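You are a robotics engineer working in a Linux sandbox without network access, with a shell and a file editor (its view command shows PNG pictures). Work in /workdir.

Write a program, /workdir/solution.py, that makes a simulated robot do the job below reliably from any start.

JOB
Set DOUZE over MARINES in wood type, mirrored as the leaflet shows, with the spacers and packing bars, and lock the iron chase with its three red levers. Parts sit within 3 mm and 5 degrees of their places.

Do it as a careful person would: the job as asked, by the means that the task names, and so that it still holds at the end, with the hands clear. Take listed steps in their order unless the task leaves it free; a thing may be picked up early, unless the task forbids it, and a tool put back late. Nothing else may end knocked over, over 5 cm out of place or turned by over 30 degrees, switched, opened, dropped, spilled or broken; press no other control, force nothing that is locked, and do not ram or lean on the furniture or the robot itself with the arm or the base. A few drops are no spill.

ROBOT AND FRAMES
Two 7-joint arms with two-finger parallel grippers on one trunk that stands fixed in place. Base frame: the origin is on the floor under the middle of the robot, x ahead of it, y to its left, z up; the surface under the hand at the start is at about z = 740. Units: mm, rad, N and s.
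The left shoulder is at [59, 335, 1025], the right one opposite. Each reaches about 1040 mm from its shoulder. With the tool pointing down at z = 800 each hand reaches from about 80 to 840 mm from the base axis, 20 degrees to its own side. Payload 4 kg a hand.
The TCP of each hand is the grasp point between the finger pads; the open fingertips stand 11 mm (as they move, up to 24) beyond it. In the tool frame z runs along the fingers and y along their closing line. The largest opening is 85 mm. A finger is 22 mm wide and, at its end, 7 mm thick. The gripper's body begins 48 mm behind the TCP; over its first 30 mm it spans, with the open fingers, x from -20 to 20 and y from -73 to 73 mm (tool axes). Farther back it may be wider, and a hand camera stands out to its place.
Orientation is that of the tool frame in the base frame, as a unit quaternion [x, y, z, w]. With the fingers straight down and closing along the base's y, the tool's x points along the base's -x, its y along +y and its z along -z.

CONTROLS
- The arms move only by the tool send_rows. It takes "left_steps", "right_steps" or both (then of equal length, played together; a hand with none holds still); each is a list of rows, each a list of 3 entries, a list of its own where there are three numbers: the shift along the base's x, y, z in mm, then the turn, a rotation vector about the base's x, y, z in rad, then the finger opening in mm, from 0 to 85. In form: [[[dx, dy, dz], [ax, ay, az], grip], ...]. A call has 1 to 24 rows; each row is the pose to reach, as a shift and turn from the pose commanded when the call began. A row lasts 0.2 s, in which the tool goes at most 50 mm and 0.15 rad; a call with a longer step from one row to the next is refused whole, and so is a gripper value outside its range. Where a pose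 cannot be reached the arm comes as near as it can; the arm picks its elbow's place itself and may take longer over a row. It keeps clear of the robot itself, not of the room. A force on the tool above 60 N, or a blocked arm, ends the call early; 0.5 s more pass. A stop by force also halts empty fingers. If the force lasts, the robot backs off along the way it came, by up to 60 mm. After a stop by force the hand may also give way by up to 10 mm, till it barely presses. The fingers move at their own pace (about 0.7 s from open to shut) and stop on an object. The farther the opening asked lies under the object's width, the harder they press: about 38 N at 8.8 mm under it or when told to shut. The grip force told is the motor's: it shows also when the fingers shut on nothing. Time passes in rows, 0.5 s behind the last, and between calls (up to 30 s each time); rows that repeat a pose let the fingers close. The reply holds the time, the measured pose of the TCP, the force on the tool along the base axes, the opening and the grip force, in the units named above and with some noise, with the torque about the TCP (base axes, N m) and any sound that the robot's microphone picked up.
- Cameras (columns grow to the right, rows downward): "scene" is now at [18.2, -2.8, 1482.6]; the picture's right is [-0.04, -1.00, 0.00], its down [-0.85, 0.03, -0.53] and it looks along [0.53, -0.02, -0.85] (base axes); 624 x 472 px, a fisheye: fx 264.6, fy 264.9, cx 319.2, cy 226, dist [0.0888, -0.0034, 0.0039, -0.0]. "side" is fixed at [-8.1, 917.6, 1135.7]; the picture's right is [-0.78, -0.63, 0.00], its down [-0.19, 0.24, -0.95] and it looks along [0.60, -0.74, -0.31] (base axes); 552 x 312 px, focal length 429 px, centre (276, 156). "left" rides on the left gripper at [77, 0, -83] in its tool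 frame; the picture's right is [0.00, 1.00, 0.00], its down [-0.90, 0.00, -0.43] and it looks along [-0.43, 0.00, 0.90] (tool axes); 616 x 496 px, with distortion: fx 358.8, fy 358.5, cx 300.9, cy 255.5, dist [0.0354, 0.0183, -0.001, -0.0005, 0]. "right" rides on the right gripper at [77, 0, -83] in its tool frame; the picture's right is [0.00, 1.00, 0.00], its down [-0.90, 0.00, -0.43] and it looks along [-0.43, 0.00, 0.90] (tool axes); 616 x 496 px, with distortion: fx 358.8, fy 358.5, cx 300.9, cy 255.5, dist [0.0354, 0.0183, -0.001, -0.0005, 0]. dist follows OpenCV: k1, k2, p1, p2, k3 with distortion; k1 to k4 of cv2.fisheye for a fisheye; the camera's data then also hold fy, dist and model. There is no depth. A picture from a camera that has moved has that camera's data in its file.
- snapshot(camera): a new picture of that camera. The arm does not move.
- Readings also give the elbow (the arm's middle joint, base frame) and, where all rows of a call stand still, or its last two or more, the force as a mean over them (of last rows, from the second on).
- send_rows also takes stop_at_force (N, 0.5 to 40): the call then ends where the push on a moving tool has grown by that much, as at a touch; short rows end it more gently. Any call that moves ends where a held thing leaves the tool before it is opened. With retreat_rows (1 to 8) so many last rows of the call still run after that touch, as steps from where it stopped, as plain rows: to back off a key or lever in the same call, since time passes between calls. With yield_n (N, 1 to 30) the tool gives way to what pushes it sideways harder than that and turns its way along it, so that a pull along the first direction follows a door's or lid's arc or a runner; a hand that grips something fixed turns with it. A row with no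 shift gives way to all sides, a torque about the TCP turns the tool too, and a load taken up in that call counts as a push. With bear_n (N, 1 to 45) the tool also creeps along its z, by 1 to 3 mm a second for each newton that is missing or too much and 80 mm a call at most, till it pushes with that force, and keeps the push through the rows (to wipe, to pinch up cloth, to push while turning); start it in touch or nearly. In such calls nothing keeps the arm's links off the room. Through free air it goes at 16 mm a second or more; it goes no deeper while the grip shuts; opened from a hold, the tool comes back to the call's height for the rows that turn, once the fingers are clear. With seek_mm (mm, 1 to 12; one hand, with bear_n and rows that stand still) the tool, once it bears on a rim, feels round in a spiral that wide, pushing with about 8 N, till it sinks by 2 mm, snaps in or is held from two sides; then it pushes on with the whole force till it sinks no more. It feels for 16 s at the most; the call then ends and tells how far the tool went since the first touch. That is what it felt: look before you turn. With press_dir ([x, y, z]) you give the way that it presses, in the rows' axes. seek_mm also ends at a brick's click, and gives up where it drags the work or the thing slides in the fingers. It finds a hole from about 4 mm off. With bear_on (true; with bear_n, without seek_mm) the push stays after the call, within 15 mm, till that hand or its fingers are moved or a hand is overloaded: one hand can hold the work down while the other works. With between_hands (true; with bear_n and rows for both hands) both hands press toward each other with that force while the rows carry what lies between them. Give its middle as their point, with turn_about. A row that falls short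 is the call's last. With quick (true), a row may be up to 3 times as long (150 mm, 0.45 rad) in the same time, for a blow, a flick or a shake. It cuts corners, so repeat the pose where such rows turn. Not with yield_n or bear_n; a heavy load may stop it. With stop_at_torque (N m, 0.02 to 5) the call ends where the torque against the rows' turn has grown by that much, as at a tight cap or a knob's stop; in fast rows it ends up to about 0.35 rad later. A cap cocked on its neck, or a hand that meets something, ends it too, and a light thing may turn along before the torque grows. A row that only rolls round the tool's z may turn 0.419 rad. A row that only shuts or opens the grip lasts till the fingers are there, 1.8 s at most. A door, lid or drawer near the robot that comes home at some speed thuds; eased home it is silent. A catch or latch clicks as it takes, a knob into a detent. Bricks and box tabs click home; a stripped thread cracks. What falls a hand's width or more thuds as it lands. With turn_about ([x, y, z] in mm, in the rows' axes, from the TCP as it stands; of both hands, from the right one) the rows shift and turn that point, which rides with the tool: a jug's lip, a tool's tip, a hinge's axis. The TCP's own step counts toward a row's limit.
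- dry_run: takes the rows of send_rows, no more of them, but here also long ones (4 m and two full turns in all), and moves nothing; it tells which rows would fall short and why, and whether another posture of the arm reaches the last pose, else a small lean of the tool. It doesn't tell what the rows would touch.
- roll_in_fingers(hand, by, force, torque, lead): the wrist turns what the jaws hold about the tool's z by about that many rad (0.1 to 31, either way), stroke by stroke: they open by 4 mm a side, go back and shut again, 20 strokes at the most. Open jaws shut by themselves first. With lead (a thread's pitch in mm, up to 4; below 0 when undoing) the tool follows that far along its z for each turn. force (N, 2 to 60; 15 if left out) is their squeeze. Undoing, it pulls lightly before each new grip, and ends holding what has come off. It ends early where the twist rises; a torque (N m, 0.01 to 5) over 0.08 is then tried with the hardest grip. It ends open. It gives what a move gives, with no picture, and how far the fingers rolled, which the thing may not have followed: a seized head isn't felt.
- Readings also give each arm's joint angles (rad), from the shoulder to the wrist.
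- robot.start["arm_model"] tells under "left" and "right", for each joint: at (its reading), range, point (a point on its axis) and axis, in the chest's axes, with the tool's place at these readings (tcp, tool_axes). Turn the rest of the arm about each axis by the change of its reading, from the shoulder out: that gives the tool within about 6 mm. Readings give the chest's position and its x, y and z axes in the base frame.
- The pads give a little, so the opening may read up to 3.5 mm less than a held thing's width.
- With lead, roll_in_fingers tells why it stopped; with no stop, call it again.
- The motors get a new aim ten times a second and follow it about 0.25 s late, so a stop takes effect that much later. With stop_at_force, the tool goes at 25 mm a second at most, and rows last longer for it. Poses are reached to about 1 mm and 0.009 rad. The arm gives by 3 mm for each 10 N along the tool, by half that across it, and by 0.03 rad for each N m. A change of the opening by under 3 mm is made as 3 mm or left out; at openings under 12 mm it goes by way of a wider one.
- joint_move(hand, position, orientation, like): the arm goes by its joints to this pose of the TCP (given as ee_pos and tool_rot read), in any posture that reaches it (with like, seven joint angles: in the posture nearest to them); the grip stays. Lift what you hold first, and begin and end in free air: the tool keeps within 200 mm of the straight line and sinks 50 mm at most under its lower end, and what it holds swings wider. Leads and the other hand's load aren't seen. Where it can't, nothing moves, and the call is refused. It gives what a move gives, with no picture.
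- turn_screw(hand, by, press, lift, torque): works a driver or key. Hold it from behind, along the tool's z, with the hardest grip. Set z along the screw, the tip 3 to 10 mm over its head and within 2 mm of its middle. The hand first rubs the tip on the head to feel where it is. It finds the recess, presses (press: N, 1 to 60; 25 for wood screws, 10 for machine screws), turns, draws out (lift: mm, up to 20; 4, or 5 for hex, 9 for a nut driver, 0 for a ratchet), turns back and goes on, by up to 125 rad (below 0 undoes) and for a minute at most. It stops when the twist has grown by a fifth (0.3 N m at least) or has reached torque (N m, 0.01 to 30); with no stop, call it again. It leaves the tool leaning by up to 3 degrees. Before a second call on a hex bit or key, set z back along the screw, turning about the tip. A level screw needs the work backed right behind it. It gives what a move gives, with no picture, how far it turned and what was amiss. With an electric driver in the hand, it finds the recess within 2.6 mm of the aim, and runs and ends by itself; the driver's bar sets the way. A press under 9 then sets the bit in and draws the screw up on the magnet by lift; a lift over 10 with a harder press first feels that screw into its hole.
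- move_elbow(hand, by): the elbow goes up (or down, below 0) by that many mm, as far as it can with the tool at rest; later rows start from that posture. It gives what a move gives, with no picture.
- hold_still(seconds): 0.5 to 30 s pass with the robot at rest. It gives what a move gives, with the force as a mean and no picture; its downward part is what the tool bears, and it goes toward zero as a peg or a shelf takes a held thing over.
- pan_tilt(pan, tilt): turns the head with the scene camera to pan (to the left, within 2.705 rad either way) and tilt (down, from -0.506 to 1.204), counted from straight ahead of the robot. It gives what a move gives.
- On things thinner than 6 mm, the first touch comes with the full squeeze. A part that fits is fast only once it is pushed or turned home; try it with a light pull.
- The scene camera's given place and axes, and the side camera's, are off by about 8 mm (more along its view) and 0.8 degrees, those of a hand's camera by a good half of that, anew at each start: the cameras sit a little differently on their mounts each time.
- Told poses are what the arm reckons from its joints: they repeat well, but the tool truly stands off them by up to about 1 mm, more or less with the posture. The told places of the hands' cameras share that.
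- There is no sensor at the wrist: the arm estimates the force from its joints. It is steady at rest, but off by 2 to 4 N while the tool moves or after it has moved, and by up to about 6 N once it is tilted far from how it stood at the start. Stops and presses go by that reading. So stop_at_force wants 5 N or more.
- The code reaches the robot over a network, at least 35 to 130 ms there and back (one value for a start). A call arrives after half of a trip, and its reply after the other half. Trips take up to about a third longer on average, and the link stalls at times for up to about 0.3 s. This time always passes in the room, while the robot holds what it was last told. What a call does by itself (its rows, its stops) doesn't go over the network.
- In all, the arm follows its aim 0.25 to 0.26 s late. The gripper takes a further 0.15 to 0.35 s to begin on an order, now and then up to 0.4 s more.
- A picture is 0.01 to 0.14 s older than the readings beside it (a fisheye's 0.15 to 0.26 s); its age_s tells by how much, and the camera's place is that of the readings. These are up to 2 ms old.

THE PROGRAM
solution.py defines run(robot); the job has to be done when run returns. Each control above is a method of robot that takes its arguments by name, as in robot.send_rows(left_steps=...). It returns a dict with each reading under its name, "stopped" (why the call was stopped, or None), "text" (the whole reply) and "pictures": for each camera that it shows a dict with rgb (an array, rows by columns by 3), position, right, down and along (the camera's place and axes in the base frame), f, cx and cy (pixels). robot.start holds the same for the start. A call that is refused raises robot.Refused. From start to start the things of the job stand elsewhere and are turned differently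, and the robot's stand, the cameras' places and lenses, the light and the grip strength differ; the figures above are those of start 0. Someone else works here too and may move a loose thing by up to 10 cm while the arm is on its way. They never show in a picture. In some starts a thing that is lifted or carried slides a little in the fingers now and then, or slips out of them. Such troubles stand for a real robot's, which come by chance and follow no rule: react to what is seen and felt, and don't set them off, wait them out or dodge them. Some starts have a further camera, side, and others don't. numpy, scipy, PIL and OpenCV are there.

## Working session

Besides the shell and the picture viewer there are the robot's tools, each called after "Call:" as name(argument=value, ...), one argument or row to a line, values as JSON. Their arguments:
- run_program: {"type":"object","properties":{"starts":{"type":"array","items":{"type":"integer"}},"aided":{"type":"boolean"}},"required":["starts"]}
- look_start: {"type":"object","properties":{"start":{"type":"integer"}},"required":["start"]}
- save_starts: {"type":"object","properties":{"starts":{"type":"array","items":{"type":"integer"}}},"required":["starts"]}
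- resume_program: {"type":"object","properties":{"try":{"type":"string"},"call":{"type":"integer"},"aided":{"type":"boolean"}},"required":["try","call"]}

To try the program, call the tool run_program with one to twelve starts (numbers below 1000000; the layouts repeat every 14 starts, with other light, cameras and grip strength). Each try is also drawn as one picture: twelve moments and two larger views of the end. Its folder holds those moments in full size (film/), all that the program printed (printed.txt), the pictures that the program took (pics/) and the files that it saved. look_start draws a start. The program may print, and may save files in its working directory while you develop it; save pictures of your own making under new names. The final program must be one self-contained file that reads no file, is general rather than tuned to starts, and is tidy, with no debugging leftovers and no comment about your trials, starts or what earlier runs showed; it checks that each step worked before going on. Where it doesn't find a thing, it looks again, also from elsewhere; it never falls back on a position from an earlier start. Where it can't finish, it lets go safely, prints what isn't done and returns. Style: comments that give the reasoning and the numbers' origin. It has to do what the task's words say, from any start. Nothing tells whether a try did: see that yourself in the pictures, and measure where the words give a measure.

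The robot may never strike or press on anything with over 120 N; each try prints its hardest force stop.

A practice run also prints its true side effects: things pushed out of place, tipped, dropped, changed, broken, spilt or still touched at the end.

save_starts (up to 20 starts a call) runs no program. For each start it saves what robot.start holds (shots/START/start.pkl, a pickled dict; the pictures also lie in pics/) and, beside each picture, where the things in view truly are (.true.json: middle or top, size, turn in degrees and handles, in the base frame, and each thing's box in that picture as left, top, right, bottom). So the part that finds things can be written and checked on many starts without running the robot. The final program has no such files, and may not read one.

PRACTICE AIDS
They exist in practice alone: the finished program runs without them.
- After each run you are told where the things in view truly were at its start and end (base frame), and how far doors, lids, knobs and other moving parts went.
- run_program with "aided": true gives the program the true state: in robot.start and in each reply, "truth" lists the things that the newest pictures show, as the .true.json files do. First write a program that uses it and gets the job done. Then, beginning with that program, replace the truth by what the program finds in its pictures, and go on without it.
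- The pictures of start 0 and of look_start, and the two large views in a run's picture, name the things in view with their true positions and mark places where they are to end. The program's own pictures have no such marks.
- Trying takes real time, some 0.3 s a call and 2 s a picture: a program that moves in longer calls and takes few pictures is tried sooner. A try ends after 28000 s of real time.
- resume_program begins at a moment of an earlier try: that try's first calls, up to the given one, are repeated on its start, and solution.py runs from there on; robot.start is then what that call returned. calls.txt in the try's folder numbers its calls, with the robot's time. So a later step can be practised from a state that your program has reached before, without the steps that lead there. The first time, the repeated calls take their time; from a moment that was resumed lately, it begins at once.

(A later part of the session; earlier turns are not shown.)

```bash
cd /workdir; cat src/d_vision.py
```

```text
# --------------------------------------------------------------------- pictures

class View:
    """A picture with its lens distortion taken out, and where it was taken from."""

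    def __init__(self, picture, tint=None, mount=np.eye(4), tool=None, gap=OPEN):
        fx, cx, cy = picture["f"], picture["cx"], picture["cy"]
        lens = np.array([[fx, 0, cx], [0, picture.get("fy", fx), cy], [0, 0, 1]])
        dist = np.array(picture.get("dist", np.zeros(5)), float)
        size = picture["rgb"].shape[1::-1]
        if picture.get("model") == "fisheye":
            # Straightened, the middle of a fisheye picture takes a larger canvas.
            size = (2 * size[0], 2 * size[1])
            self.lens = np.array([[1.5 * fx, 0, 2 * cx], [0, 1.5 * fx, 2 * cy], [0, 0, 1]])
            maps = cv2.fisheye.initUndistortRectifyMap(lens, dist, np.eye(3), self.lens, size,
                                                       cv2.CV_32FC1)
        else:
            self.lens = lens
            maps = cv2.initUndistortRectifyMap(lens, dist, None, lens, size, cv2.CV_32FC1)
        self.rgb = cv2.remap(np.asarray(picture["rgb"], np.float32), *maps, cv2.INTER_LINEAR,
                             borderMode=cv2.BORDER_REPLICATE)
        self.told = shift(*picture["position"])
        axes = np.stack([picture["right"], picture["down"], picture["along"]], 1)
        self.told[:3, :3] = Rotation.from_matrix(axes).as_matrix()
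        self.pose = self.told @ mount

        # Free: within the picture and not hidden by the hand's own fingers.
        inside = cv2.remap(np.ones(picture["rgb"].shape[:2], np.uint8), *maps, cv2.INTER_NEAREST)
        self.free = cv2.erode(inside, np.ones((7, 7), np.uint8), borderValue=0)
        if tool is not None:
            fingers = [box.at(tool @ box.pose) for box in finger_boxes(round(gap))]
            self.free &= 1 - self.outline(fingers, grow=6)

        logs = np.log(cv2.GaussianBlur(self.rgb, (0, 0), 0.6) + 6)
        self.light = logs.mean(2)
        self.ratios = logs[..., :1] - logs[..., [2, 1]]
        self.balance(np.zeros(2) if tint is None else tint)

    def balance(self, tint):
        """Red over blue, as a logarithm, does not change with shade. Counted from the
        table's own (the tint), stone and ink give up to 0.2 and wood 0.3 to 0.8.
        Red less blue, the glow, is near zero off wood too, and blurs without a bias."""
        self.warmth, self.redness = np.moveaxis(self.ratios - tint, -1, 0).astype(np.float32)
        self.glow = self.rgb[..., 0] - np.float32(np.exp(tint[0] + 0.1)) * self.rgb[..., 2]
        self.wood = (np.clip((self.warmth - 0.15) / 0.3, 0, 1)
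                     * np.clip(cv2.GaussianBlur(self.glow, (0, 0), 1.0) / 8, 0, 1))

    def tints(self, points):
        return np.stack([self.sample(self.ratios[..., k], points[self.shows(points)])
                         for k in (0, 1)], 1)

    @property
    def eye(self):
        return self.pose[:3, 3]

    def project(self, points):
        seen = (np.asarray(points, float) - self.eye) @ self.pose[:3, :3]
        depth = np.maximum(seen[..., 2:], 5.0)
        return seen[..., :2] / depth * self.lens.diagonal()[:2] + self.lens[:2, 2]

    def pixels_per_mm(self, point):
        return self.lens[0, 0] / max((point - self.eye) @ self.pose[:3, 2], 5.0)

    def remoteness(self, point):
        """The distance from which a look straight down would show a spot as coarsely."""
        return np.sum((self.eye - point) ** 2) / max(self.eye[2] - point[2], 1.0)

    def sample(self, image, points):
        pixels = self.project(points)
        return map_coordinates(image, [pixels[..., 1], pixels[..., 0]], order=1, output=float)

    def shows(self, points):
        return self.sample(self.free, points) > 0.99

    def outline(self, boxes, grow=0):
        """A mask of the boxes' silhouettes, grown by some pixels."""
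        mask = np.zeros_like(self.free)
        for box in boxes:
            hull = cv2.convexHull(np.round(self.project(box.corners())).astype(np.int32))
            cv2.fillConvexPoly(mask, hull, 1)
        return cv2.dilate(mask, np.ones((2 * grow + 1,) * 2, np.uint8))

    def plan(self, image, corner, shape, step=1.0):
        """The image as a map of a level plane: from the corner (x, y, z) on, columns run
        along x and rows along y."""
        plane = np.array([[step, 0, corner[0]], [0, step, corner[1]], [0, 0, corner[2]]], float)
        plane[:, 2] -= self.eye
        seen = self.pose[:3, :3].T @ plane
        flat = cv2.warpPerspective(image, self.lens @ seen, shape,
                                   flags=cv2.INTER_LINEAR | cv2.WARP_INVERSE_MAP)
        ahead = (seen[2, 0] * np.arange(shape[0]) + seen[2, 1] * np.arange(shape[1])[:, None]
                 + seen[2, 2]) > 0
        return flat * ahead


def correlation(first, second, weight):
    total = weight.sum() + 1e-6
    first = first - (first * weight).sum() / total
    second = second - (second * weight).sum() / total
    spread = np.sqrt((first ** 2 * weight).sum() * (second ** 2 * weight).sum())
    return float((first * second * weight).sum() / (spread + 1e-6))


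COLOUR_BLUR = 1.15      # px: colour is this much softer than a drawn edge
# A box's six faces as corner numbers; the last is the one that carries a letter.
BOX_FACES = ([0, 1, 3, 2], [4, 5, 7, 6], [0, 1, 5, 4], [2, 3, 7, 6], [0, 2, 6, 4], [1, 3, 7, 5])


class Window:
    """The piece of a view round one part, in which that part is drawn and compared."""

    def __init__(self, view, part, others=()):
        self.view, self.part = view, part
        self.scale = view.pixels_per_mm(part.centre)
        pixels = view.project(part.corners())
        limit = np.array(view.free.shape[::-1])
        self.low = np.clip(pixels.min(0) - 12 * self.scale, 0, limit - 8).astype(int)
        self.high = np.clip(pixels.max(0) + 12 * self.scale, self.low + 8, limit).astype(int)
        self.cut = np.s_[self.low[1]:self.high[1], self.low[0]:self.high[0]]
        self.fine = 4 if np.prod(self.high - self.low) < 40000 else 2
        self.seen = view.glow[self.cut]
        self.body = CORNERS * part.size
        self.body[1::2, 2] -= RELIEF * (part.kind in GLYPHS)

        # Where a neighbour shows, this part's edge does not. Only a taller
        # neighbour, though, can cover this part's top.
        taller = [box for box in others if box.top > part.top + 2]
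        own_top = self.draw(part.pose, [*(self.normals(part.pose)[:, 2] > 0.7), 1]) > 0.5
        hidden = (view.outline(others, grow=2)[self.cut] > 0) & ~own_top
        hidden |= view.outline(taller, grow=2)[self.cut] > 0
        self.usable = (view.free[self.cut] * ~hidden).astype(np.float32)

    @staticmethod
    def normals(pose):
        return np.array([side * axis for axis in pose[:3, :3].T for side in (-1, 1)])

    def draw(self, pose, shades):
        """The part, with a shade for each face and one for the ink. It is drawn finer
        than the picture, to get the share of each pixel."""
        shape = self.high - self.low
        canvas = np.zeros(shape[::-1] * self.fine, np.float32)

        def fill(outlines, shade):
            pixels = [(self.view.project(points) - self.low + 0.5) * self.fine - 0.5
                      for points in outlines]
            cv2.fillPoly(canvas, [np.int32(np.round(16 * p)) for p in pixels], float(shade), shift=4)
        corners = apply(pose, self.body)
        facing = [(self.view.eye - corners[face[0]]) @ normal > 0
                  for face, normal in zip(BOX_FACES, self.normals(pose))]
        for face, shade in itertools.compress(zip(BOX_FACES, shades), facing):
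            fill([corners[face]], shade)
        if self.part.kind in GLYPHS and facing[-1]:
            # The raised letter's flanks are inked too.
            for z in self.part.size[2] / 2 - np.linspace(0, RELIEF, 3):
                fill([apply(pose, np.c_[outline, np.full(len(outline), z)])
                      for outline in GLYPHS[self.part.kind]], shades[-1])
        return cv2.resize(canvas, shape, interpolation=cv2.INTER_AREA)

    def drawn(self, pose, shades):
        return cv2.GaussianBlur(self.draw(pose, shades), (0, 0), COLOUR_BLUR)

    def near(self, pose, margin):
        """Weights: the usable pixels on the part and within a margin (mm) of it."""
        outside = np.uint8(self.draw(pose, np.ones(7)) < 0.5)
        away = cv2.distanceTransform(outside, cv2.DIST_L2, 3)
        return self.usable * (away < margin * self.scale + 1)

    def usual_shades(self, pose):
        """Against a face that looks up, the sides glow about 0.65 and the ink 0.15."""
        return np.r_[0.65 + 0.35 * np.maximum(self.normals(pose)[:, 2], 0), 0.15]

    def shades(self, pose):
        """The shades as this picture has them, within what light and shadow can do."""
        used, usual = self.near(pose, 4) > 0, self.usual_shades(pose)
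        layers = np.stack([self.drawn(pose, unit)[used] for unit in np.eye(7)], 1)
        terms = np.c_[layers @ usual, layers, np.ones(len(layers))].astype(float)
        damping = np.diag([1e-6] + [4 * self.scale ** 2] * 7 + [1e-6])
        solved = np.linalg.solve(terms.T @ terms + damping, terms.T @ self.seen[used])
        return usual + np.clip(solved[1:8] / max(solved[0], 3), -0.3, [0.4] * 6 + [0.2])

    def fit(self, pose, motion, freedoms, blurs):
        """Move the drawn part onto the seen one, by Gauss-Newton from coarse to fine.

        motion(pose, amounts) gives the moved pose; a unit of each amount should be
        about a millimetre. What the picture does not tell stays as it was."""
        for blur in blurs:
            weight = self.near(pose, 3 + 1.5 * blur)
            used = weight > 0
            if used.sum() < 50:
                break
            shades = self.usual_shades(pose) if blur > 1 else self.shades(pose)

            def soft(image):
                return cv2.GaussianBlur(image * weight, (0, 0), blur * self.scale)[used]
            seen, level = soft(self.seen), soft(np.float32(1))
            for _ in range(5):
                drawn = soft(self.drawn(pose, shades))
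                slopes = [(soft(self.drawn(motion(pose, 0.4 * unit), shades)) - drawn) / 0.4
                          for unit in np.eye(freedoms)]
                terms = np.stack(slopes + [drawn, level], 1).astype(float)
                damping = np.diag([0.01 * self.scale ** 2] * freedoms + [1e-6, 1e-6])
                solved = np.linalg.solve(terms.T @ terms + damping, terms.T @ seen)
                amounts = np.clip(solved[:freedoms] / max(solved[freedoms], 3), -3, 3)
                pose = motion(pose, amounts)
                if np.abs(amounts).max() < 0.1 * blur:
                    break
        return pose

    def likeness(self, pose):
        """How well the picture agrees with the drawn part: 1 at best."""
        weight = self.near(pose, 4)
        if weight.sum() < 50:
            return 0.0
        return correlation(cv2.GaussianBlur(self.seen, (0, 0), 0.7),
                           cv2.GaussianBlur(self.drawn(pose, self.shades(pose)), (0, 0), 0.7), weight)

    def share_shown(self):
        points = self.part.surface(6.0)
        return self.view.shows(points[points[:, 2] > self.part.centre[2]]).mean()


def slide(pose, amounts):
    """The three freedoms of a part that lies flat."""
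    return shift(amounts[0], amounts[1]) @ about(pose[:3, 3], turn(z=amounts[2] / 30)) @ pose


def lying(kind, x, y, floor, yaw, attitude=np.eye(4)):
    part = part_at(kind, turn(z=yaw) @ attitude)
    return part.at(shift(x, y, floor + part.height / 2) @ part.pose)


def match(view, part, others=(), blurs=(3.0, 1.5, 0.4)):
    """The part, slid to where the view shows it, and a score from 0 to 1."""
    window = Window(view, part, others)
    found = part.at(window.fit(part.pose, slide, 3, blurs))
    found.seen_from = view.remoteness(found.centre)
    window = Window(view, found, others)
    if window.share_shown() < (0.45 if max(part.size) > 100 else 0.85):
        return found, 0.0
    return found, window.likeness(found.pose)


PATCH = 25      # half the side of a letter's template, mm: the widest block's half diagonal


@functools.lru_cache(maxsize=None)
def letter_bank():
    """Every letter's face at every 10 degrees, at 1 px a mm, with the block's mask."""
    names, faces, masks = [], [], []
    for letter, yaw in itertools.product(GLYPHS, np.radians(np.arange(0, 360, 10))):
        def drawn(outlines):
            canvas = np.zeros((8 * PATCH,) * 2, np.uint8)
            corners = [(o @ turn(z=yaw)[:2, :2].T + PATCH + 0.5) * 4 for o in outlines]
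            cv2.fillPoly(canvas, [c.astype(np.int32) for c in corners], 255)
            return cv2.resize(canvas, (2 * PATCH,) * 2, interpolation=cv2.INTER_AREA) / 255
        mask = drawn([(CORNERS * SIZES[letter])[[0, 2, 6, 4], :2]])
        face = 1 - cv2.GaussianBlur(drawn(GLYPHS[letter]), (0, 0), 1.0)
        face = (face - (face * mask).sum() / mask.sum()) * mask
        names.append((letter, yaw))
        faces.append(face.ravel() / np.linalg.norm(face))
        masks.append(mask.ravel())
    return names, np.float32(faces).T, np.float32(masks).T


def read_letter(view, x, y, floor, others=()):
    """The letter that lies face up within 8 mm of a spot, and its score."""
    names, faces, masks = letter_bank()
    corner = np.array([x - PATCH - 8, y - PATCH - 8, floor + SIZES["E"][2] - 1])
    glow = view.plan(view.glow, corner, (2 * PATCH + 16,) * 2)
    patches = np.lib.stride_tricks.sliding_window_view(cv2.GaussianBlur(glow, (0, 0), 1.0),
                                                       (2 * PATCH,) * 2)[::2, ::2]
    rows = patches.reshape(-1, 4 * PATCH ** 2)
    spread = rows ** 2 @ masks - (rows @ masks) ** 2 / masks.sum(0)
    scores = rows @ faces / np.sqrt(np.maximum(spread, 0) + 100)
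    best, tried = (None, 0.0), []
    for index in np.argsort(-scores.max(0)):
        letter, yaw = names[index]
        if len(tried) == 5 or scores[:, index].max() < max(0.4, scores.max() - 0.2):
            break
        if any(name == letter and abs(wrap(yaw - other)) < 0.7 for name, other in tried):
            continue
        tried.append((letter, yaw))
        row, column = np.unravel_index(scores[:, index].argmax(), patches.shape[:2])
        guess = lying(letter, x - 8 + 2 * column, y - 8 + 2 * row, floor, yaw)
        best = max(best, match(view, guess, others, (1.5, 0.4)), key=lambda pair: pair[1])
    return best


def attitudes(kind):
    """The ways a fallen part can lie, as turns from upright."""
    sides = [turn(x=np.pi / 2), turn(y=np.pi / 2)]
    if kind in GLYPHS:
        return [*sides, *map(inverse, sides), turn(x=np.pi)]
    return [side for side in sides if part_at(kind, side).height < 40]


def plain_guesses(view, centre, length, yaw, floor, upset):
    """What a patch of bare wood of this length could be: a spacer or a bar, or one of the
    upset kinds on its side or face."""
    # Red over green against red over blue: bars and type give 0.44, spacers 0.54, the
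    # strip 0.75.
    spot = centre + [[dx, dy, 0] for dx in (-2, 0, 2) for dy in (-2, 0, 2)]
    hue = view.sample(view.redness, spot).mean() / max(view.sample(view.warmth, spot).mean(), 0.1)
    if length > 130:
        kinds, turns = ["strip" if hue > 0.58 else "long bar"], [0]
    elif length > 70:
        kinds, turns = ["short bar"], [np.pi / 2]
    else:
        kinds, turns = ["spacer"] * int(hue > 0.46), np.arange(4) * np.pi / 4
    ways = [(kind, np.eye(4), extra) for kind in kinds for extra in turns]
    ways += [(kind, way, extra) for kind in upset.intersection(kinds)
             for way in attitudes(kind) for extra in turns]
    if length < 70 and hue < 0.5:
        ways += [(kind, way, extra) for kind in sorted(upset.intersection(GLYPHS))
                 for way in attitudes(kind) for extra in np.arange(8) * np.pi / 4]
    return [lying(kind, *centre[:2], floor, yaw + extra, way) for kind, way, extra in ways]


GOOD_MATCH = 0.9


def find_parts(view, floor, known, centre, radius, upset=frozenset()):
    """What lies on a level floor in this view, apart from the known boxes. Only the
    upset kinds are looked for in any attitude.

    Returns the recognised parts, and the patches of wood that are none of them
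    as boxes of kind "wood"."""
    corner = np.array([centre[0] - radius, centre[1] - radius, floor + 21])
    shape = (2 * radius,) * 2
    found = []

    def fits(part):
        return not any(overlap(part, other) for other in [*known, *found] if other.kind in SIZES)

    def unexplained(height):
        usable = view.free & (1 - view.outline([*known, *found], grow=3))
        return [view.plan(image, [*corner[:2], floor + height], shape)
                for image in (view.wood * usable, np.float32(usable))]

    # A letter shows as a dent of ink in a patch of wood.
    wood, usable = unexplained(21)
    closed = cv2.morphologyEx(wood, cv2.MORPH_CLOSE,
                              cv2.getStructuringElement(cv2.MORPH_ELLIPSE, (21, 21)))
    ink = cv2.GaussianBlur((closed - wood) * usable, (0, 0), 9)
    while ink.max() > 0.05:
        row, column = np.unravel_index(ink.argmax(), ink.shape)
        part, score = read_letter(view, corner[0] + column, corner[1] + row, floor, [*known, *found])
        if score > GOOD_MATCH and fits(part):
            found.append(part)
            cv2.circle(ink, np.int32(part.centre[:2] - corner[:2]), 25, 0, -1)
        cv2.circle(ink, (column, row), 13, 0, -1)

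    wood, usable = unexplained(10)
    patches = cv2.morphologyEx(np.uint8(wood > 0.4), cv2.MORPH_OPEN, np.ones((5, 5), np.uint8))
    # A patch may go on beyond the map or the picture, or behind something tall.
    shown = np.float32(view.free & (1 - view.outline([box for box in known if box.height > 50])))
    edge = cv2.erode(view.plan(shown, [*corner[:2], floor + 10], shape), np.ones((11, 11), np.uint8),
                     borderValue=0) < 0.5
    strays = []
    for outline in cv2.findContours(patches, cv2.RETR_EXTERNAL, cv2.CHAIN_APPROX_NONE)[0]:
        middle, (length, width), degrees = cv2.minAreaRect(outline)
        if length < width:
            length, width, degrees = width, length, degrees + 90
        if not 250 < cv2.contourArea(outline) < 9000:       # less is a chip or an ink stain
            continue
        spot = np.array([*(corner[:2] + middle), floor + 10])
        whole = not edge[outline[:, 0, 1], outline[:, 0, 0]].any()
        guesses = plain_guesses(view, spot, length, np.radians(degrees), floor, upset) if whole else []
        part, score = max((match(view, guess, [*known, *found]) for guess in guesses),
                          key=lambda pair: pair[1] + 0.004 * pair[0].upright, default=(None, 0.0))
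        if score > GOOD_MATCH and fits(part):
            found.append(part)
        else:
            strays.append(Box("wood", shift(*spot[:2], floor + 12) @ turn(z=np.radians(degrees)),
                              (length, width, 24), seen_from=view.remoteness(spot) if whole else np.inf))
    return found, strays
```

```bash
cd /workdir; cat src/dz_hunt.py src/e_chase.py
```

```text
# ------------------------------------------- a part that lies on or against others

@functools.lru_cache(maxsize=None)
def skin(kind, size, spacing):
    """Points spread evenly over a box, their outward normals times the area that each
    stands for, and how much each looks like wood."""
    points, areas = [], []
    for axis, side in itertools.product(range(3), (-1, 1)):
        counts = np.where(np.arange(3) == axis, 1, np.ceil(np.divide(size, spacing)))
        grid = np.stack(np.meshgrid(*[(np.arange(n) + 0.5) / n - 0.5 for n in counts]), -1).reshape(-1, 3)
        points.append((grid + side * np.eye(3)[axis] / 2) * size)
        areas.append(np.ones_like(grid) * side * np.eye(3)[axis] * np.prod(size) / size[axis] / len(grid))
    points, areas = np.vstack(points), np.vstack(areas)
    wood = np.full(len(points), float(kind in SIZES or kind == "lever"))
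    if kind in GLYPHS:
        face = np.ones((160, 160), np.float32)
        cv2.fillPoly(face, [np.int32(4 * outline + 80) for outline in GLYPHS[kind]], 0)
        face = cv2.GaussianBlur(face, (0, 0), 1.6 * spacing)
        top = areas[:, 2] > 0
        wood[points[:, 2] > size[2] / 2 - RELIEF] = 0.15
        wood[top] = face[tuple(np.int32(4 * points[top, 1::-1] + 80).T)]
    return np.float32(points), np.float32(areas), np.float32(wood)


def lookup(image, pixels):
    return image[np.clip(pixels[..., 1], 0, image.shape[0] - 1).astype(int),
                 np.clip(pixels[..., 0], 0, image.shape[1] - 1).astype(int)]


class Scene:
    """Several views of a spot, set against what they should show by all that is known."""
    REACH = 220     # of the height map, to each side of the spot

    def __init__(self, views, boxes, floor, spot):
        self.views, self.spot = views, spot
        points, wood = [np.zeros((0, 3))], [np.zeros(0)]
        for box in boxes:
            if box.distance(spot[None])[0] < self.REACH:
                own, _, shade = skin(box.kind, tuple(box.size), 0.8)
                solid = box.distance(apply(box.pose, own)) < 0.5
                points.append(apply(box.pose, own[solid]))
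                wood.append(shade[solid])
        # Painted from the floor upward, each pixel is left with what is seen from above.
        order = np.vstack(points)[:, 2].argsort()
        points, wood = np.vstack(points)[order], np.concatenate(wood)[order]

        def painted(pixels, values, shape, blank):
            image = np.full(shape, blank, np.float32)
            inside = ((pixels >= 0) & (pixels < shape[::-1])).all(1)
            image[tuple(pixels[inside, ::-1].astype(int).T)] = values[inside]
            return image
        # Shrunk by the 2 mm that a neighbour's place may be off.
        self.heights = cv2.erode(painted(points[:, :2] - spot[:2] + self.REACH, points[:, 2],
                                         (2 * self.REACH,) * 2, floor), np.ones((5, 5), np.uint8))
        self.layers = []    # for each view, at half its size: seen, expected, height, free
        for view in views:
            seen, free = (cv2.resize(np.float32(image), None, fx=0.5, fy=0.5, interpolation=cv2.INTER_AREA)
                          for image in (view.wood, view.free))
            pixels = (view.project(points) + 0.5) / 2
            self.layers.append((seen, painted(pixels, wood, seen.shape, 0),
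                                painted(pixels, points[:, 2], seen.shape, floor), free))

    def settle(self, kind, places, turns):
        """The places (x, y, z), each lowered until the part so turned rests on something."""
        points = np.float32(box_points(SIZES[kind], 7.0)) @ turns.transpose(0, 2, 1)
        under = lookup(self.heights, points[..., :2] + (places - self.spot + self.REACH)[:, None, :2])
        return np.c_[places[:, :2], (under - points[..., 2]).max(1)]

    def gains(self, kind, places, turns, grain):
        """For each pose, by how many square mm the views are better explained with a part
        there. The grain is how fine a detail counts."""
        own, areas, wood = skin(kind, SIZES[kind], grain)
        points = own @ turns.transpose(0, 2, 1) + np.float32(places[:, None])
        areas = areas @ turns.transpose(0, 2, 1)
        total = 0
        for view, (seen, expected, height, free) in zip(self.views, self.layers):
            blur = 0.2 * grain * view.pixels_per_mm(self.spot)
            seen, expected = (cv2.GaussianBlur(image, (0, 0), blur) for image in (seen, expected))
            there = lookup(np.dstack([seen, (seen - expected) ** 2, height, free]),
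                           (view.project(points) + 0.5) / 2)
            toward = view.eye - places
            facing = (areas @ np.float32(toward / np.linalg.norm(toward, axis=1)[:, None])[..., None])[..., 0]
            weight = np.maximum(facing, 0) * there[..., 3] * (points[..., 2] > there[..., 2] - 3)
            total += (weight * (there[..., 1] - (there[..., 0] - 0.9 * wood) ** 2)).sum(1)
        return total / len(self.views)

    def find(self, kind, radius):
        """The resting pose of a part that best explains the views, and its gain. Many poses
        are tried at random, and the best are varied ever more finely."""
        random, count = np.random.default_rng(0), 60000
        size = np.array(SIZES[kind])
        ways = np.array([way[:3, :3] for way in (np.eye(4), *attitudes(kind))])
        turns = (Rotation.from_rotvec(random.uniform(0, 2 * np.pi, (count, 1)) * UP).as_matrix()
                 @ ways[random.integers(len(ways), size=count)])
        places = self.spot + random.uniform(-radius, radius, (count, 3))
        # A turn about each of the part's axes that moves its ends by a mm.
        sway = 2 / np.sqrt(np.sum(size ** 2) - size ** 2)
        for spread, grain, kept in ((6, 7.0, 600), (5, 6.0, 400), (4, 5.0, 200), (3, 4.0, 100), (2, 3.0, 60),
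                                    (2, 3.0, 30), (1, 2.5, 20), (1, 2.5, 10), (0.5, 2.5, 1)):
            scale = spread * random.uniform(0, 1, (len(places), 1)) * (np.arange(len(places)) % 25 > 0)[:, None]
            turns = np.float32(turns @ Rotation.from_rotvec(
                random.normal(size=places.shape) * scale * sway * 1.5).as_matrix())
            places = places + random.normal(size=places.shape) * scale
            pieces = np.array_split(np.arange(len(places)), len(places) // 1000 + 1)
            places = np.vstack([self.settle(kind, places[piece], turns[piece]) for piece in pieces])
            gains = np.concatenate([self.gains(kind, places[piece], turns[piece], grain) for piece in pieces])
            # A part comes to rest as low as it can.
            best = np.argsort(3 * places[:, 2] - gains)[:kept].repeat(25)
            places, turns = places[best], turns[best]
        pose = shift(*places[0])
        pose[:3, :3] = Rotation.from_matrix(turns[0]).as_matrix()
        return part_at(kind, pose), gains[best[0]]

# -------------------------------------------------------- the chase and the room

def frame_round(us, vs, z, margin=0.0, count=12):
    """Points round a rectangle, set out by a margin, and the outward normal at each."""
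    points, normals = [], []
    for axis, side in itertools.product((0, 1), (0, 1)):
        point, normal = np.full((count, 3), float(z)), np.zeros((count, 3))
        normal[:, axis] = 2 * side - 1
        point[:, axis] = (us, vs)[axis][side] + margin * normal[0, axis]
        point[:, 1 - axis] = np.interp(np.linspace(0.08, 0.92, count), (0, 1), (us, vs)[1 - axis])
        points.append(point)
        normals.append(normal)
    return np.vstack(points), np.vstack(normals)


def find_pattern(view, bright, dark, guess, spread):
    """The level pose, within a spread (x, y, yaw) of a guess, that lays the bright points
    on light and the dark points on dark. Also gives their correlation there."""
    points = np.vstack([bright, dark])
    signs = np.r_[np.ones(len(bright)) / len(bright), -np.ones(len(dark)) / len(dark)]
    signs /= np.linalg.norm(signs)
    step = np.array([8.0, 8.0, 0.06])       # well within the width of a rail, also at its ends
    for _ in range(3):
        light = cv2.GaussianBlur(view.light, (0, 0), 0.4 * step[0] * view.pixels_per_mm(guess[:3, 3]))
        xs, ys, yaws = (np.arange(-s, s + d / 2, d) for s, d in zip(spread, step))
        moves = np.array(list(itertools.product(xs, ys, [0])))
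        best, start = -1.0, guess
        for yaw in yaws:
            turned = start @ turn(z=yaw)
            seen = view.sample(light, apply(turned, points) + moves[:, None])
            scores = seen @ signs / (seen.std(1) + 0.1) / np.sqrt(len(points))
            if scores.max() > best:
                best, guess = scores.max(), shift(*moves[scores.argmax()]) @ turned
        spread, step = step, step / 3
    return guess, best


class Chase:
    """Where the chase lies and how far its levers are turned."""

    def __init__(self, pose):
        self.pose = pose
        self.turned = [0.0] * len(LEVERS)

    @classmethod
    def find(cls, view, guess, spread):
        """The dark iron frame on the pale stone, and a score for it."""
        inner = (0, INNER[0]), (0, INNER[1])
        bright = [frame_round(*inner, 0, -10)[0], frame_round(STONE[:2], STONE[2:], 0, -8)[0]]
        dark = [frame_round(*inner, RAIL_HEIGHT, RAIL_WIDTH / 2)[0],
                frame_round(STONE[:2], STONE[2:], -STONE_HEIGHT, 25, 6)[0]]
        pose, score = find_pattern(view, np.vstack(bright), np.vstack(dark), guess, spread)
        return cls(pose), score

    @property
    def middle(self):
        return apply(self.pose, [INNER[0] / 2, INNER[1] / 2, 0])

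    def within_work_area(self, point):
        away = (point - self.middle)[:2]
        return np.hypot(*away / WORK_AREA) < 1 and away[0] > -NEAR_EDGE

    def table_tint(self, views):
        """The colour of the table round the stone, to one camera."""
        table = apply(self.pose, frame_round(STONE[:2], STONE[2:], -STONE_HEIGHT, 28, 20)[0])
        return np.median(np.vstack([view.tints(table) for view in views]), axis=0)

    def lever_frame(self, index, turned):
        """On the stone at the pivot, with x along the lever."""
        pivot, direction = LEVERS[index]
        return self.pose @ shift(*pivot) @ turn(z=direction + turned)

    def lever(self, index, turned):
        return span("lever", self.lever_frame(index, turned), (0, LEVER_LENGTH),
                    (-LEVER_WIDTH / 2, LEVER_WIDTH / 2), (LEVER_TOP - 8, LEVER_TOP))

    def read_lever(self, view, index):
        """How far a lever is turned, by where its red lies."""
        angles = np.radians(np.arange(-30, 150, 0.5))
        # Somewhat under its top, since a slanting look shows its red side as well.
        core = np.array(list(itertools.product(np.linspace(16, 36, 9), (-2.5, 0, 2.5), [LEVER_TOP - 2.5])))
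        red = np.array([view.sample(view.redness - view.warmth / 2, apply(
            self.lever_frame(index, angle), core)).mean() for angle in angles])
        weights = np.maximum(red - 0.7 * red.max(), 1e-9)
        return np.average(angles, weights=weights)

    def locked(self, index):
        """At its stop a lever reads up to 5 degrees short."""
        return self.turned[index] > LEVER_SWING - np.radians(7)

    def cam(self, index, turned):
        """The round cam, whose lobe leads the lever by a third of a turn, and its post."""
        frame = self.lever_frame(index, turned)
        lobe = frame @ turn(z=LEVER_SWING) @ shift(CAM_THROW)
        return [span("cam", lobe, *[(-CAM_RADIUS, CAM_RADIUS)] * 2, (0, CAM_HEIGHT), CAM_RADIUS),
                span("post", frame, *[(-POST_RADIUS, POST_RADIUS)] * 2, (0, LEVER_TOP), POST_RADIUS)]

    def stone(self):
        return span("stone", self.pose, STONE[:2], STONE[2:], (-STONE_HEIGHT, 0))

    def rails(self):
        (u, v), w = INNER, RAIL_WIDTH
        return [span("rail", self.pose, us, vs, (0, RAIL_HEIGHT)) for us, vs in (
            ((-w, u + w), (-w, 0)), ((-w, u + w), (v, v + w)), ((-w, 0), (0, v)), ((u, u + w), (0, v)))]

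    def ironwork(self):
        return self.rails() + [box for index, turned in enumerate(self.turned)
                               for box in (self.lever(index, turned), *self.cam(index, turned))]


def find_leaflet(view, chase):
    """The white board behind the chase, as a box that takes in its prop, and a score."""
    def on_board(margin):
        points = frame_round((0, LEAFLET_SLOPE), (-LEAFLET_WIDTH / 2, LEAFLET_WIDTH / 2), 0, margin)[0]
        return apply(slope, points)
    slope = turn(y=LEAFLET_LEAN - np.pi / 2)
    guess = shift(*chase.middle + [230, 0, -STONE_HEIGHT])
    foot, score = find_pattern(view, np.vstack([on_board(-7), on_board(-25)]),
                               np.vstack([on_board(12), on_board(35)]), guess, (150, 350, 0.45))
    # The scene camera places it within about 20 mm.
    return span("leaflet", foot @ slope, (0, LEAFLET_SLOPE + 10),
                (-LEAFLET_WIDTH / 2 - 10, LEAFLET_WIDTH / 2 + 10), (-120, 10)), score


def find_patches(view, chase, leaflet):
    """The wood-coloured patches on the table, in the head's picture: spots where parts may
    lie, and boxes for broad patches out in the far corners, such as the pencil pot."""
    view.balance(chase.table_tint([view]))
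    corner = chase.middle - [400, 800, STONE_HEIGHT - 10]
    free = 1 - view.outline([chase.stone(), *chase.ironwork(), leaflet])
    wood = np.uint8(view.plan(view.wood * free, corner, (400, 533), 3) > 0.25)
    wood = cv2.morphologyEx(wood, cv2.MORPH_CLOSE, np.ones((3, 3), np.uint8))
    spots, tall = [], []
    for outline in cv2.findContours(wood, cv2.RETR_EXTERNAL, cv2.CHAIN_APPROX_NONE)[0]:
        points = corner + 3 * np.c_[outline[:, 0], np.zeros(len(outline))]
        area = 9 * cv2.contourArea(outline)
        middle = points.mean(0)
        if chase.within_work_area(middle):
            # Parts that lie close together run into one broad patch.
            spots += [] if area < 150 else [middle] if area < 6500 else [
                point for point in points[::40] if chase.within_work_area(point)]
        elif 6500 < area < 50000 and middle[0] > chase.middle[0]:
            # A tall thing's picture is drawn out away from the camera; its foot is nearest.
            rays = points - [*view.eye[:2], corner[2]]
            nearest = rays[np.linalg.norm(rays, axis=1).argmin()]
            foot = np.r_[view.eye[:2], corner[2]] + nearest * (1 + 35 / np.linalg.norm(nearest))
            tall.append(span("pot", shift(*foot), (-65, 65), (-65, 65), (-10, 230), 65))
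    return spots, tall


def chase_edges():
    """Points on the top edges of stone and rails, the normals that point off their solid,
    and whether the picture gets lighter (1) or darker (-1) that way."""
    inner = (0, INNER[0]), (0, INNER[1])
    outer = [(low - RAIL_WIDTH, high + RAIL_WIDTH) for low, high in inner]
    points, normals = zip(frame_round(STONE[:2], STONE[2:], 0, count=20),
                          frame_round(*outer, RAIL_HEIGHT, count=20),
                          frame_round(*inner, RAIL_HEIGHT, count=20))
    return (np.vstack(points), np.vstack([normals[0], normals[1], -normals[2]]),
            np.repeat([-1, 1, 1], len(points[0])))


def calibrate(views, chase_pose):
    """The camera's true seat on its hand and the chase's pose, from views all round it.

    Only edges that are seen against what lies behind them are used, as they are sharp
    whatever the light. Also gives the median misfit in pixels."""
    points, normals, lighter = chase_edges()
    greys = [cv2.GaussianBlur(view.rgb.mean(2), (0, 0), 0.7) for view in views]

    def unpack(values):
        mount = shift(*values[:3]) @ turn(*values[3:6] / 500)
        for view in views:
            view.pose = view.told @ mount
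        return mount, chase_pose @ shift(*values[6:8]) @ turn(z=values[8] / 500)

    def edges_in(view, grey, pose, reach):
        spots, outward = apply(pose, points), normals @ pose[:3, :3].T
        offsets = np.arange(-reach, reach + 0.1, 0.2)
        lines = spots[:, None] + offsets[:, None] * outward[:, None]
        along = np.cross(outward, [0, 0, 1.0])[:, None]
        slope = np.gradient(sum(view.sample(grey, lines + k * along) for k in (-1.5, 0, 1.5)), axis=1)
        slope *= lighter[:, None] / 3 / 0.2
        peak = slope.argmax(1)
        good = (((view.eye - spots) * outward).sum(1) < 0) & view.shows(lines).all(1)
        good &= (slope.max(1) > 4) & (peak > 0) & (peak < len(offsets) - 1)
        seen = lines[good, peak[good]]
        pixels = view.project(seen)
        tangent = view.project(seen + along[good, 0]) - pixels
        return good, pixels, tangent[:, ::-1] * [1, -1] / np.linalg.norm(tangent, axis=1)[:, None]

    def misfit(values, edges):
        spots = apply(unpack(values)[1], points)
        return np.concatenate([((view.project(spots[good]) - pixels) * across).sum(1)
                               for view, (good, pixels, across) in zip(views, edges)] + [values / 10])

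    values = np.zeros(9)
    for reach in (11, 7, 4, 2.5, 2.5):
        pose = unpack(values)[1]
        edges = [edges_in(view, grey, pose, reach) for view, grey in zip(views, greys)]
        fit = least_squares(misfit, values, args=(edges,), loss="cauchy", f_scale=reach / 4)
        values = fit.x
    enough = len(fit.fun) > 50 * len(views)
    return (*unpack(values), np.median(np.abs(fit.fun)) if enough else np.inf)
```

```bash
cd /workdir; cat src/f_arm.py src/g_bench.py
```

```text
# --------------------------------------------------------------------- the arms

class Setback(Exception):
    """A step did not work; look again and try anew."""


class Stuck(Exception):
    """The job cannot be finished."""


# From the arm model: the two long links, and wrist joint to TCP.
UPPER_ARM, FOREARM, HAND_LENGTH = 420.8, 314.3, 309.5
# What dry runs allow with the elbow where the arm puts it, less a little: the wrist's
# distance from the shoulder, its bend, and the hand's twist from the arm's bearing.
STRETCH = (300.0, 716.0)
MOST_BEND = 1.85
TWIST = np.radians((8.0, 320.0))
# At rest an arm is drawn back to its side with the elbow up and a little out.
REST = (400.0, 0.35, TABLE_Z + 280, np.pi / 4)      # as a posture, see Arm
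REST_JOINTS = [-0.9, 0.4, -0.65, 1.55, 0.25, 1.3, 2.3]
ARM_GIRTH = 135.0       # links and camera stand up to 105 mm out from elbow and wrist
ROW_SHIFT, ROW_TURN = 45.0, 0.14        # just under what a row may do
NO_LOAD = np.zeros((0, 3))
ROWS_A_CALL = 22                        # keeps a call's whole turn under half a circle


def between(start, goal, step=ROW_SHIFT):
    """Poses along the straight way, no more than a step apart."""
    way = goal[:3, 3] - start[:3, 3]
    swing = rotation_vector(goal @ inverse(start))
    count = int(max(np.linalg.norm(way) / step, np.linalg.norm(swing) / ROW_TURN)) + 1
    return [shift(*way * share) @ about(start[:3, 3], turn(*swing * share)) @ start
            for share in np.arange(1, count + 1) / count]


def through(start, *legs):
    """Poses along straight legs, each given as its goal and its step."""
    poses = [start]
    for goal, step in legs:
        poses += between(poses[-1], goal, step)
    return poses[1:]


def raised(pose, height):
    return shift(z=height) @ pose


class Arm:
    """One arm with its hand and camera. Poses are those of the TCP."""

    def __init__(self, robot, side):
        self.robot, self.side = robot, side
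        self.sign = 1 if side == "left" else -1
        start = robot.start
        joints = np.array(start["arm_model"][side]["point"])
        self.shoulder = start["chest position"] + np.r_[joints[0, :2], joints[1, 2]]
        self.offset = np.zeros(3)       # true place less told place
        self.mount = np.eye(4)          # the camera's true seat in its told frame
        self.tint = None
        self.tangled = True             # until it is in a known posture and where it was sent
        self.grip = OPEN
        self.load = NO_LOAD             # points on what the hand holds, in the tool frame
        self.wall = -np.inf             # the y of the wall on the right
        self.troubles = []              # poses it was bound for when something went wrong
        self.read(start)
        self.camera = inverse(self.pose) @ View(start["pictures"][side]).told

    def read(self, reply):
        self.reply = reply
        self.gap = reply[f"{self.side}_finger_gap"]
        self.force = np.array(reply[f"{self.side}_ft_force"])

    @property
    def pose(self):
        pose = shift(*self.reply[f"{self.side}_ee_pos"] + self.offset)
        pose[:3, :3] = Rotation.from_quat(self.reply[f"{self.side}_tool_rot"]).as_matrix()
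        return pose

    def look(self):
        picture = self.robot.snapshot(camera=self.side)["pictures"][self.side]
        picture = dict(picture, position=picture["position"] + self.offset)
        return View(picture, self.tint, self.mount, self.pose, self.gap)

    # A posture is a pose in terms of the arm: the wrist's distance and bearing from the
    # shoulder, the TCP's height, the hand's twist, and its lean in its own turned axes.
    # The way between two reachable postures is reachable too, and it keeps a held
    # part level.

    def posture(self, pose):
        wrist = pose[:3, 3] - HAND_LENGTH * pose[:3, 2] - self.shoulder
        bearing = np.arctan2(wrist[1], wrist[0])
        hinge = np.cross([0, 0, -1.0], pose[:3, 2])
        lean = hinge * np.arccos(np.clip(-pose[2, 2], -1, 1)) / max(np.linalg.norm(hinge), 1e-9)
        yaw = yaw_of(turn(*-lean) @ pose @ DOWN)
        twist = wrap(self.sign * (yaw - bearing) - TWIST.mean()) + TWIST.mean()
        return np.array([np.hypot(*wrist[:2]), bearing, pose[2, 3], twist,
                         *apply(turn(z=-yaw), lean)[:2]])

    def pose_in(self, posture):
        radius, bearing, height, twist, *lean = posture
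        pose = turn(z=bearing + self.sign * twist) @ turn(*lean) @ DOWN
        wrist = self.shoulder + radius * np.array([np.cos(bearing), np.sin(bearing), 0])
        return shift(*(wrist + HAND_LENGTH * pose[:3, 2])[:2], height) @ pose

    def reaches(self, *poses):
        for pose in poses:
            wrist = pose[:3, 3] - HAND_LENGTH * pose[:3, 2] - self.shoulder
            stretch = np.linalg.norm(wrist)
            _, bearing, _, twist, _, _ = self.posture(pose)
            if not (STRETCH[0] < stretch < STRETCH[1] and TWIST[0] < twist < TWIST[1]
                    and -1.3 < self.sign * bearing < 1.4):
                return False
            slope = np.arcsin(wrist[2] / stretch) - np.arccos(
                (FOREARM ** 2 + stretch ** 2 - UPPER_ARM ** 2) / (2 * FOREARM * stretch))
            forearm = turn(z=bearing) @ turn(y=-slope)
            if np.arccos(forearm[:3, 0] @ pose[:3, 2]) > MOST_BEND:
                return False
            # Left to itself, the elbow swings out by up to half a radian, and further
            # when the hand leans inward.
            swivel = 0.5 - 0.7 * self.sign * forearm[:3, 1] @ pose[:3, 2]
            if min(self.shoulder[1] + wrist[1], self.elbow(pose, swivel)[1]) < self.wall + ARM_GIRTH:
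                return False
        return True

    def elbow(self, pose, swivel):
        """Where the elbow is for a pose, if swung outward from straight up by an angle."""
        wrist = pose[:3, 3] - HAND_LENGTH * pose[:3, 2] - self.shoulder
        stretch = np.linalg.norm(wrist)
        ahead = wrist / stretch
        aside = np.array([-ahead[1], ahead[0], 0]) / np.hypot(*ahead[:2])
        along = (UPPER_ARM ** 2 + stretch ** 2 - FOREARM ** 2) / (2 * stretch)
        return self.shoulder + along * ahead + np.sqrt(max(UPPER_ARM ** 2 - along ** 2, 0)) * (
            np.cos(swivel) * np.cross(ahead, aside) + np.sin(swivel) * self.sign * aside)

    def mind_wall(self, goal):
        """Raise the elbow if, swung out as it is and a little more, it would get near the wall."""
        swivels = np.linspace(-1.6, 1.6, 33)
        elbows = np.array([self.elbow(self.pose, swivel) for swivel in swivels])
        now = np.linalg.norm(elbows - self.reply[f"{self.side}_elbow"], axis=1).argmin()
        if swivels[now] > 0.25 and self.elbow(goal, swivels[now] + 0.5)[1] < self.wall + ARM_GIRTH:
            rise = elbows[:, 2].max() - elbows[now, 2]
            self.read(self.robot.move_elbow(hand=self.side, by=float(0.9 * rise)))

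    def misgivings(self, pose):
        """A cost that steers a new attempt away from one that has failed more than once."""
        failures = sum(apart(raised(pose, (old - pose)[2, 3]), old) < 30 for old in self.troubles)
        return 0.9 * max(failures - 1, 0)

    def bulk(self):
        """Points on the hand and on what it holds, in the tool frame."""
        return np.vstack([hand_points(round(self.grip))[::7], self.load])

    def route(self, start, goal, obstacles):
        """Poses from start to goal that keep clear: directly, or else with the wrist drawn
        in to some distance and the hand lifted while it swings across."""
        points = self.bulk()
        first, last = self.posture(start), self.posture(goal)
        room = min(12.0, *(clearance(apply(end, points), obstacles) - 1 for end in (start, goal)))
        for radius, lift in itertools.product((STRETCH[1], 560, 480, 400, 320), (0, 60, 130)):
            corners = [np.r_[min(end[0], radius), end[1], end[2] + lift, end[3:]] for end in (first, last)]
            path = [start]
            for begin, end in itertools.pairwise([first, *corners, last]):
                count = int(np.abs((end - begin) * [1, 700, 1, 300, 300, 300]).max() / 6)
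                for pose in map(self.pose_in, np.linspace(begin, end, count)):
                    if (np.linalg.norm((pose - path[-1])[:3, 3]) > 0.8 * ROW_SHIFT or np.trace(
                            pose[:3, :3] @ path[-1][:3, :3].T) < 1 + 2 * np.cos(0.75 * ROW_TURN)):
                        path.append(pose)
            if self.reaches(*path[2:]) and all(
                    clearance(apply(pose, points), obstacles) > room for pose in path[1:]):
                return through(start, *((pose, ROW_SHIFT) for pose in [*path[1:], goal]))
        raise Setback("no clear way for the hand")

    @property
    def rest(self):
        return self.pose_in([REST[0], self.sign * REST[1], *REST[2:], 0, 0])

    def untangle(self):
        """To rest by the joints, in the one posture that the reach above holds for."""
        self.read(self.robot.joint_move(
            hand=self.side, position=(self.rest[:3, 3] - self.offset).tolist(),
            orientation=Rotation.from_matrix(self.rest[:3, :3]).as_quat().tolist(), like=REST_JOINTS))
        self.tangled = False

    def play(self, poses, aim=None, **options):
        """Go through the poses. Gives the reason if the robot stopped on the way.

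        Rows count from the pose last commanded. The measured one stands in for it,
        unless the hand is straining toward an aim."""
        for first in range(0, len(poses), ROWS_A_CALL):
            last, rows = self.pose if aim is None else aim, []
            for pose in poses[first:first + ROWS_A_CALL]:
                rows.append([(pose - last)[:3, 3].tolist(),
                             rotation_vector(pose @ inverse(last)).tolist(), float(self.grip)])
            self.read(self.robot.send_rows(**{f"{self.side}_steps": rows}, **options))
            if self.reply["stopped"]:
                return self.reply["stopped"]
            if aim is not None:
                aim = pose
            elif apart(self.pose, pose) > 16:
                self.tangled = True
                return "the arm fell short"
        return None

    def follow(self, poses):
        """A way through free air. The last pose is held, so that the hand comes to rest."""
        stop = self.play([*poses, poses[-1]])
        if stop:
            raise Setback(stop)

    def move(self, *legs):
        self.follow(through(self.pose, *legs))

    def feel(self, force, *legs):
        """Go on until the push has grown by that force. Tells whether it did.

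        A stop takes a little over a row to act, and each mm beyond a touch adds 3 to
        7 N, so short steps make a gentle touch."""
        stop = self.play(through(self.pose, *legs), stop_at_force=force)
        if stop and "force" not in stop and "blocked" not in stop:
            raise Setback(stop)
        return bool(stop)

    def set_grip(self, grip):
        self.grip = float(np.clip(grip, SHUT, OPEN))
        self.play([self.pose])

# ---------------------------------------------------------- what lies on the table

class Bench:
    """All that is known of the table: what stands, what lies loose and what is set."""

    def __init__(self, chase, tall, parts=()):
        self.chase, self.tall, self.parts = chase, tall, list(parts)
        self.upset = set()      # kinds that have been lost sight of, and so may lie any way up

    @property
    def loose(self):
        return [part for part in self.parts if not part.slot]

    @property
    def table_z(self):
        return self.chase.pose[2, 3] - STONE_HEIGHT

    @property
    def stone_z(self):
        return self.chase.pose[2, 3]

    def open_slots(self):
        return [slot for slot in SLOTS if all(part.slot != slot for part in self.parts)]

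    def note_losses(self):
        """The kinds of which fewer are known than the forme takes."""
        wanted = Counter(slot.kind for slot in self.open_slots())
        lost = list(wanted - Counter(part.kind for part in self.loose))
        self.upset = self.upset.union(lost).intersection(wanted)
        return lost

    def floor_under(self, point):
        on_stone = self.chase.stone().distance(np.array([[*point[:2], self.table_z + 10]]))[0] < 0
        return self.stone_z if on_stone else self.table_z

    def standing(self):
        return [*self.tall, self.chase.stone(), *self.chase.ironwork()]

    def things(self, without=None):
        return [box for box in self.standing() + self.parts if box is not without]

    def obstacles(self, floor, without=None):
        """What stands higher than a floor."""
        return [box for box in self.things(without) if box.top > floor + 1]

    def clutter(self, without=None):
        """What could hide a part or be taken for its wood."""
        return [box for box in self.things(without) if box.kind not in ("stone", "rail", "cam", "post")]

    def without(self, part):
        return Bench(self.chase, self.tall, [box for box in self.parts if box is not part])

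    def swap(self, old, new):
        self.parts = [box for box in self.parts if box is not old] + ([new] if new else [])
        return new

    def observe(self, view, floor, centre, radius):
        """Bring what is known of the table or the stone round a spot up to date."""
        def here():
            return [box for box in self.loose if self.floor_under(box.centre) == floor]
        known = [box for box in (self.things() if floor == self.table_z else self.clutter())
                 if box not in here()]
        hidden = np.float32(view.outline(known))
        for old in here():
            top = old.surface(5.0)
            top = top[top[:, 2] > old.centre[2]]
            redone = old.kind == "wood" and np.abs(top - centre)[:, :2].max() < radius
            if (view.shows(top).all() and not view.sample(hidden, top).any()
                    and (redone or view.sample(view.wood, top).mean() < 0.12)):
                self.swap(old, None)
        for new in find_parts(view, floor, known, centre, radius, self.upset)[0]:
            self.enter(view, floor, new)
        # Parts that touch run into one patch, so look again with the known ones blanked out.
        known += [box for box in here() if box.kind != "wood"]
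        for new in itertools.chain(*find_parts(view, floor, known, centre, radius, self.upset)):
            self.enter(view, floor, new)

    def enter(self, view, floor, new):
        """Note a finding in place of those that lie in its room, unless one outranks it."""
        rivals = [old for old in self.loose if overlap(old, new) and old.kind in (
            ["wood"] if new.kind == "wood" else ["wood", *SIZES])]
        if (self.floor_under(new.centre) == floor and self.chase.within_work_area(new.centre) and not any(
                outranks(old, new) and Window(view, old).likeness(old.pose) > 0.6 for old in rivals)):
            self.parts = [box for box in self.parts if box not in rivals] + [new]


def outranks(old, new):
    """Whether an earlier finding stands, unless the new picture plainly gainsays it: a
    nearer look counts for more, and a long bar for more than a piece of it."""
    nearer = old.seen_from < new.seen_from * (0.8 if old.kind == new.kind else 1.1)
    return old.kind != "wood" and (nearer or max(old.size) > 2 * max(new.size))
```

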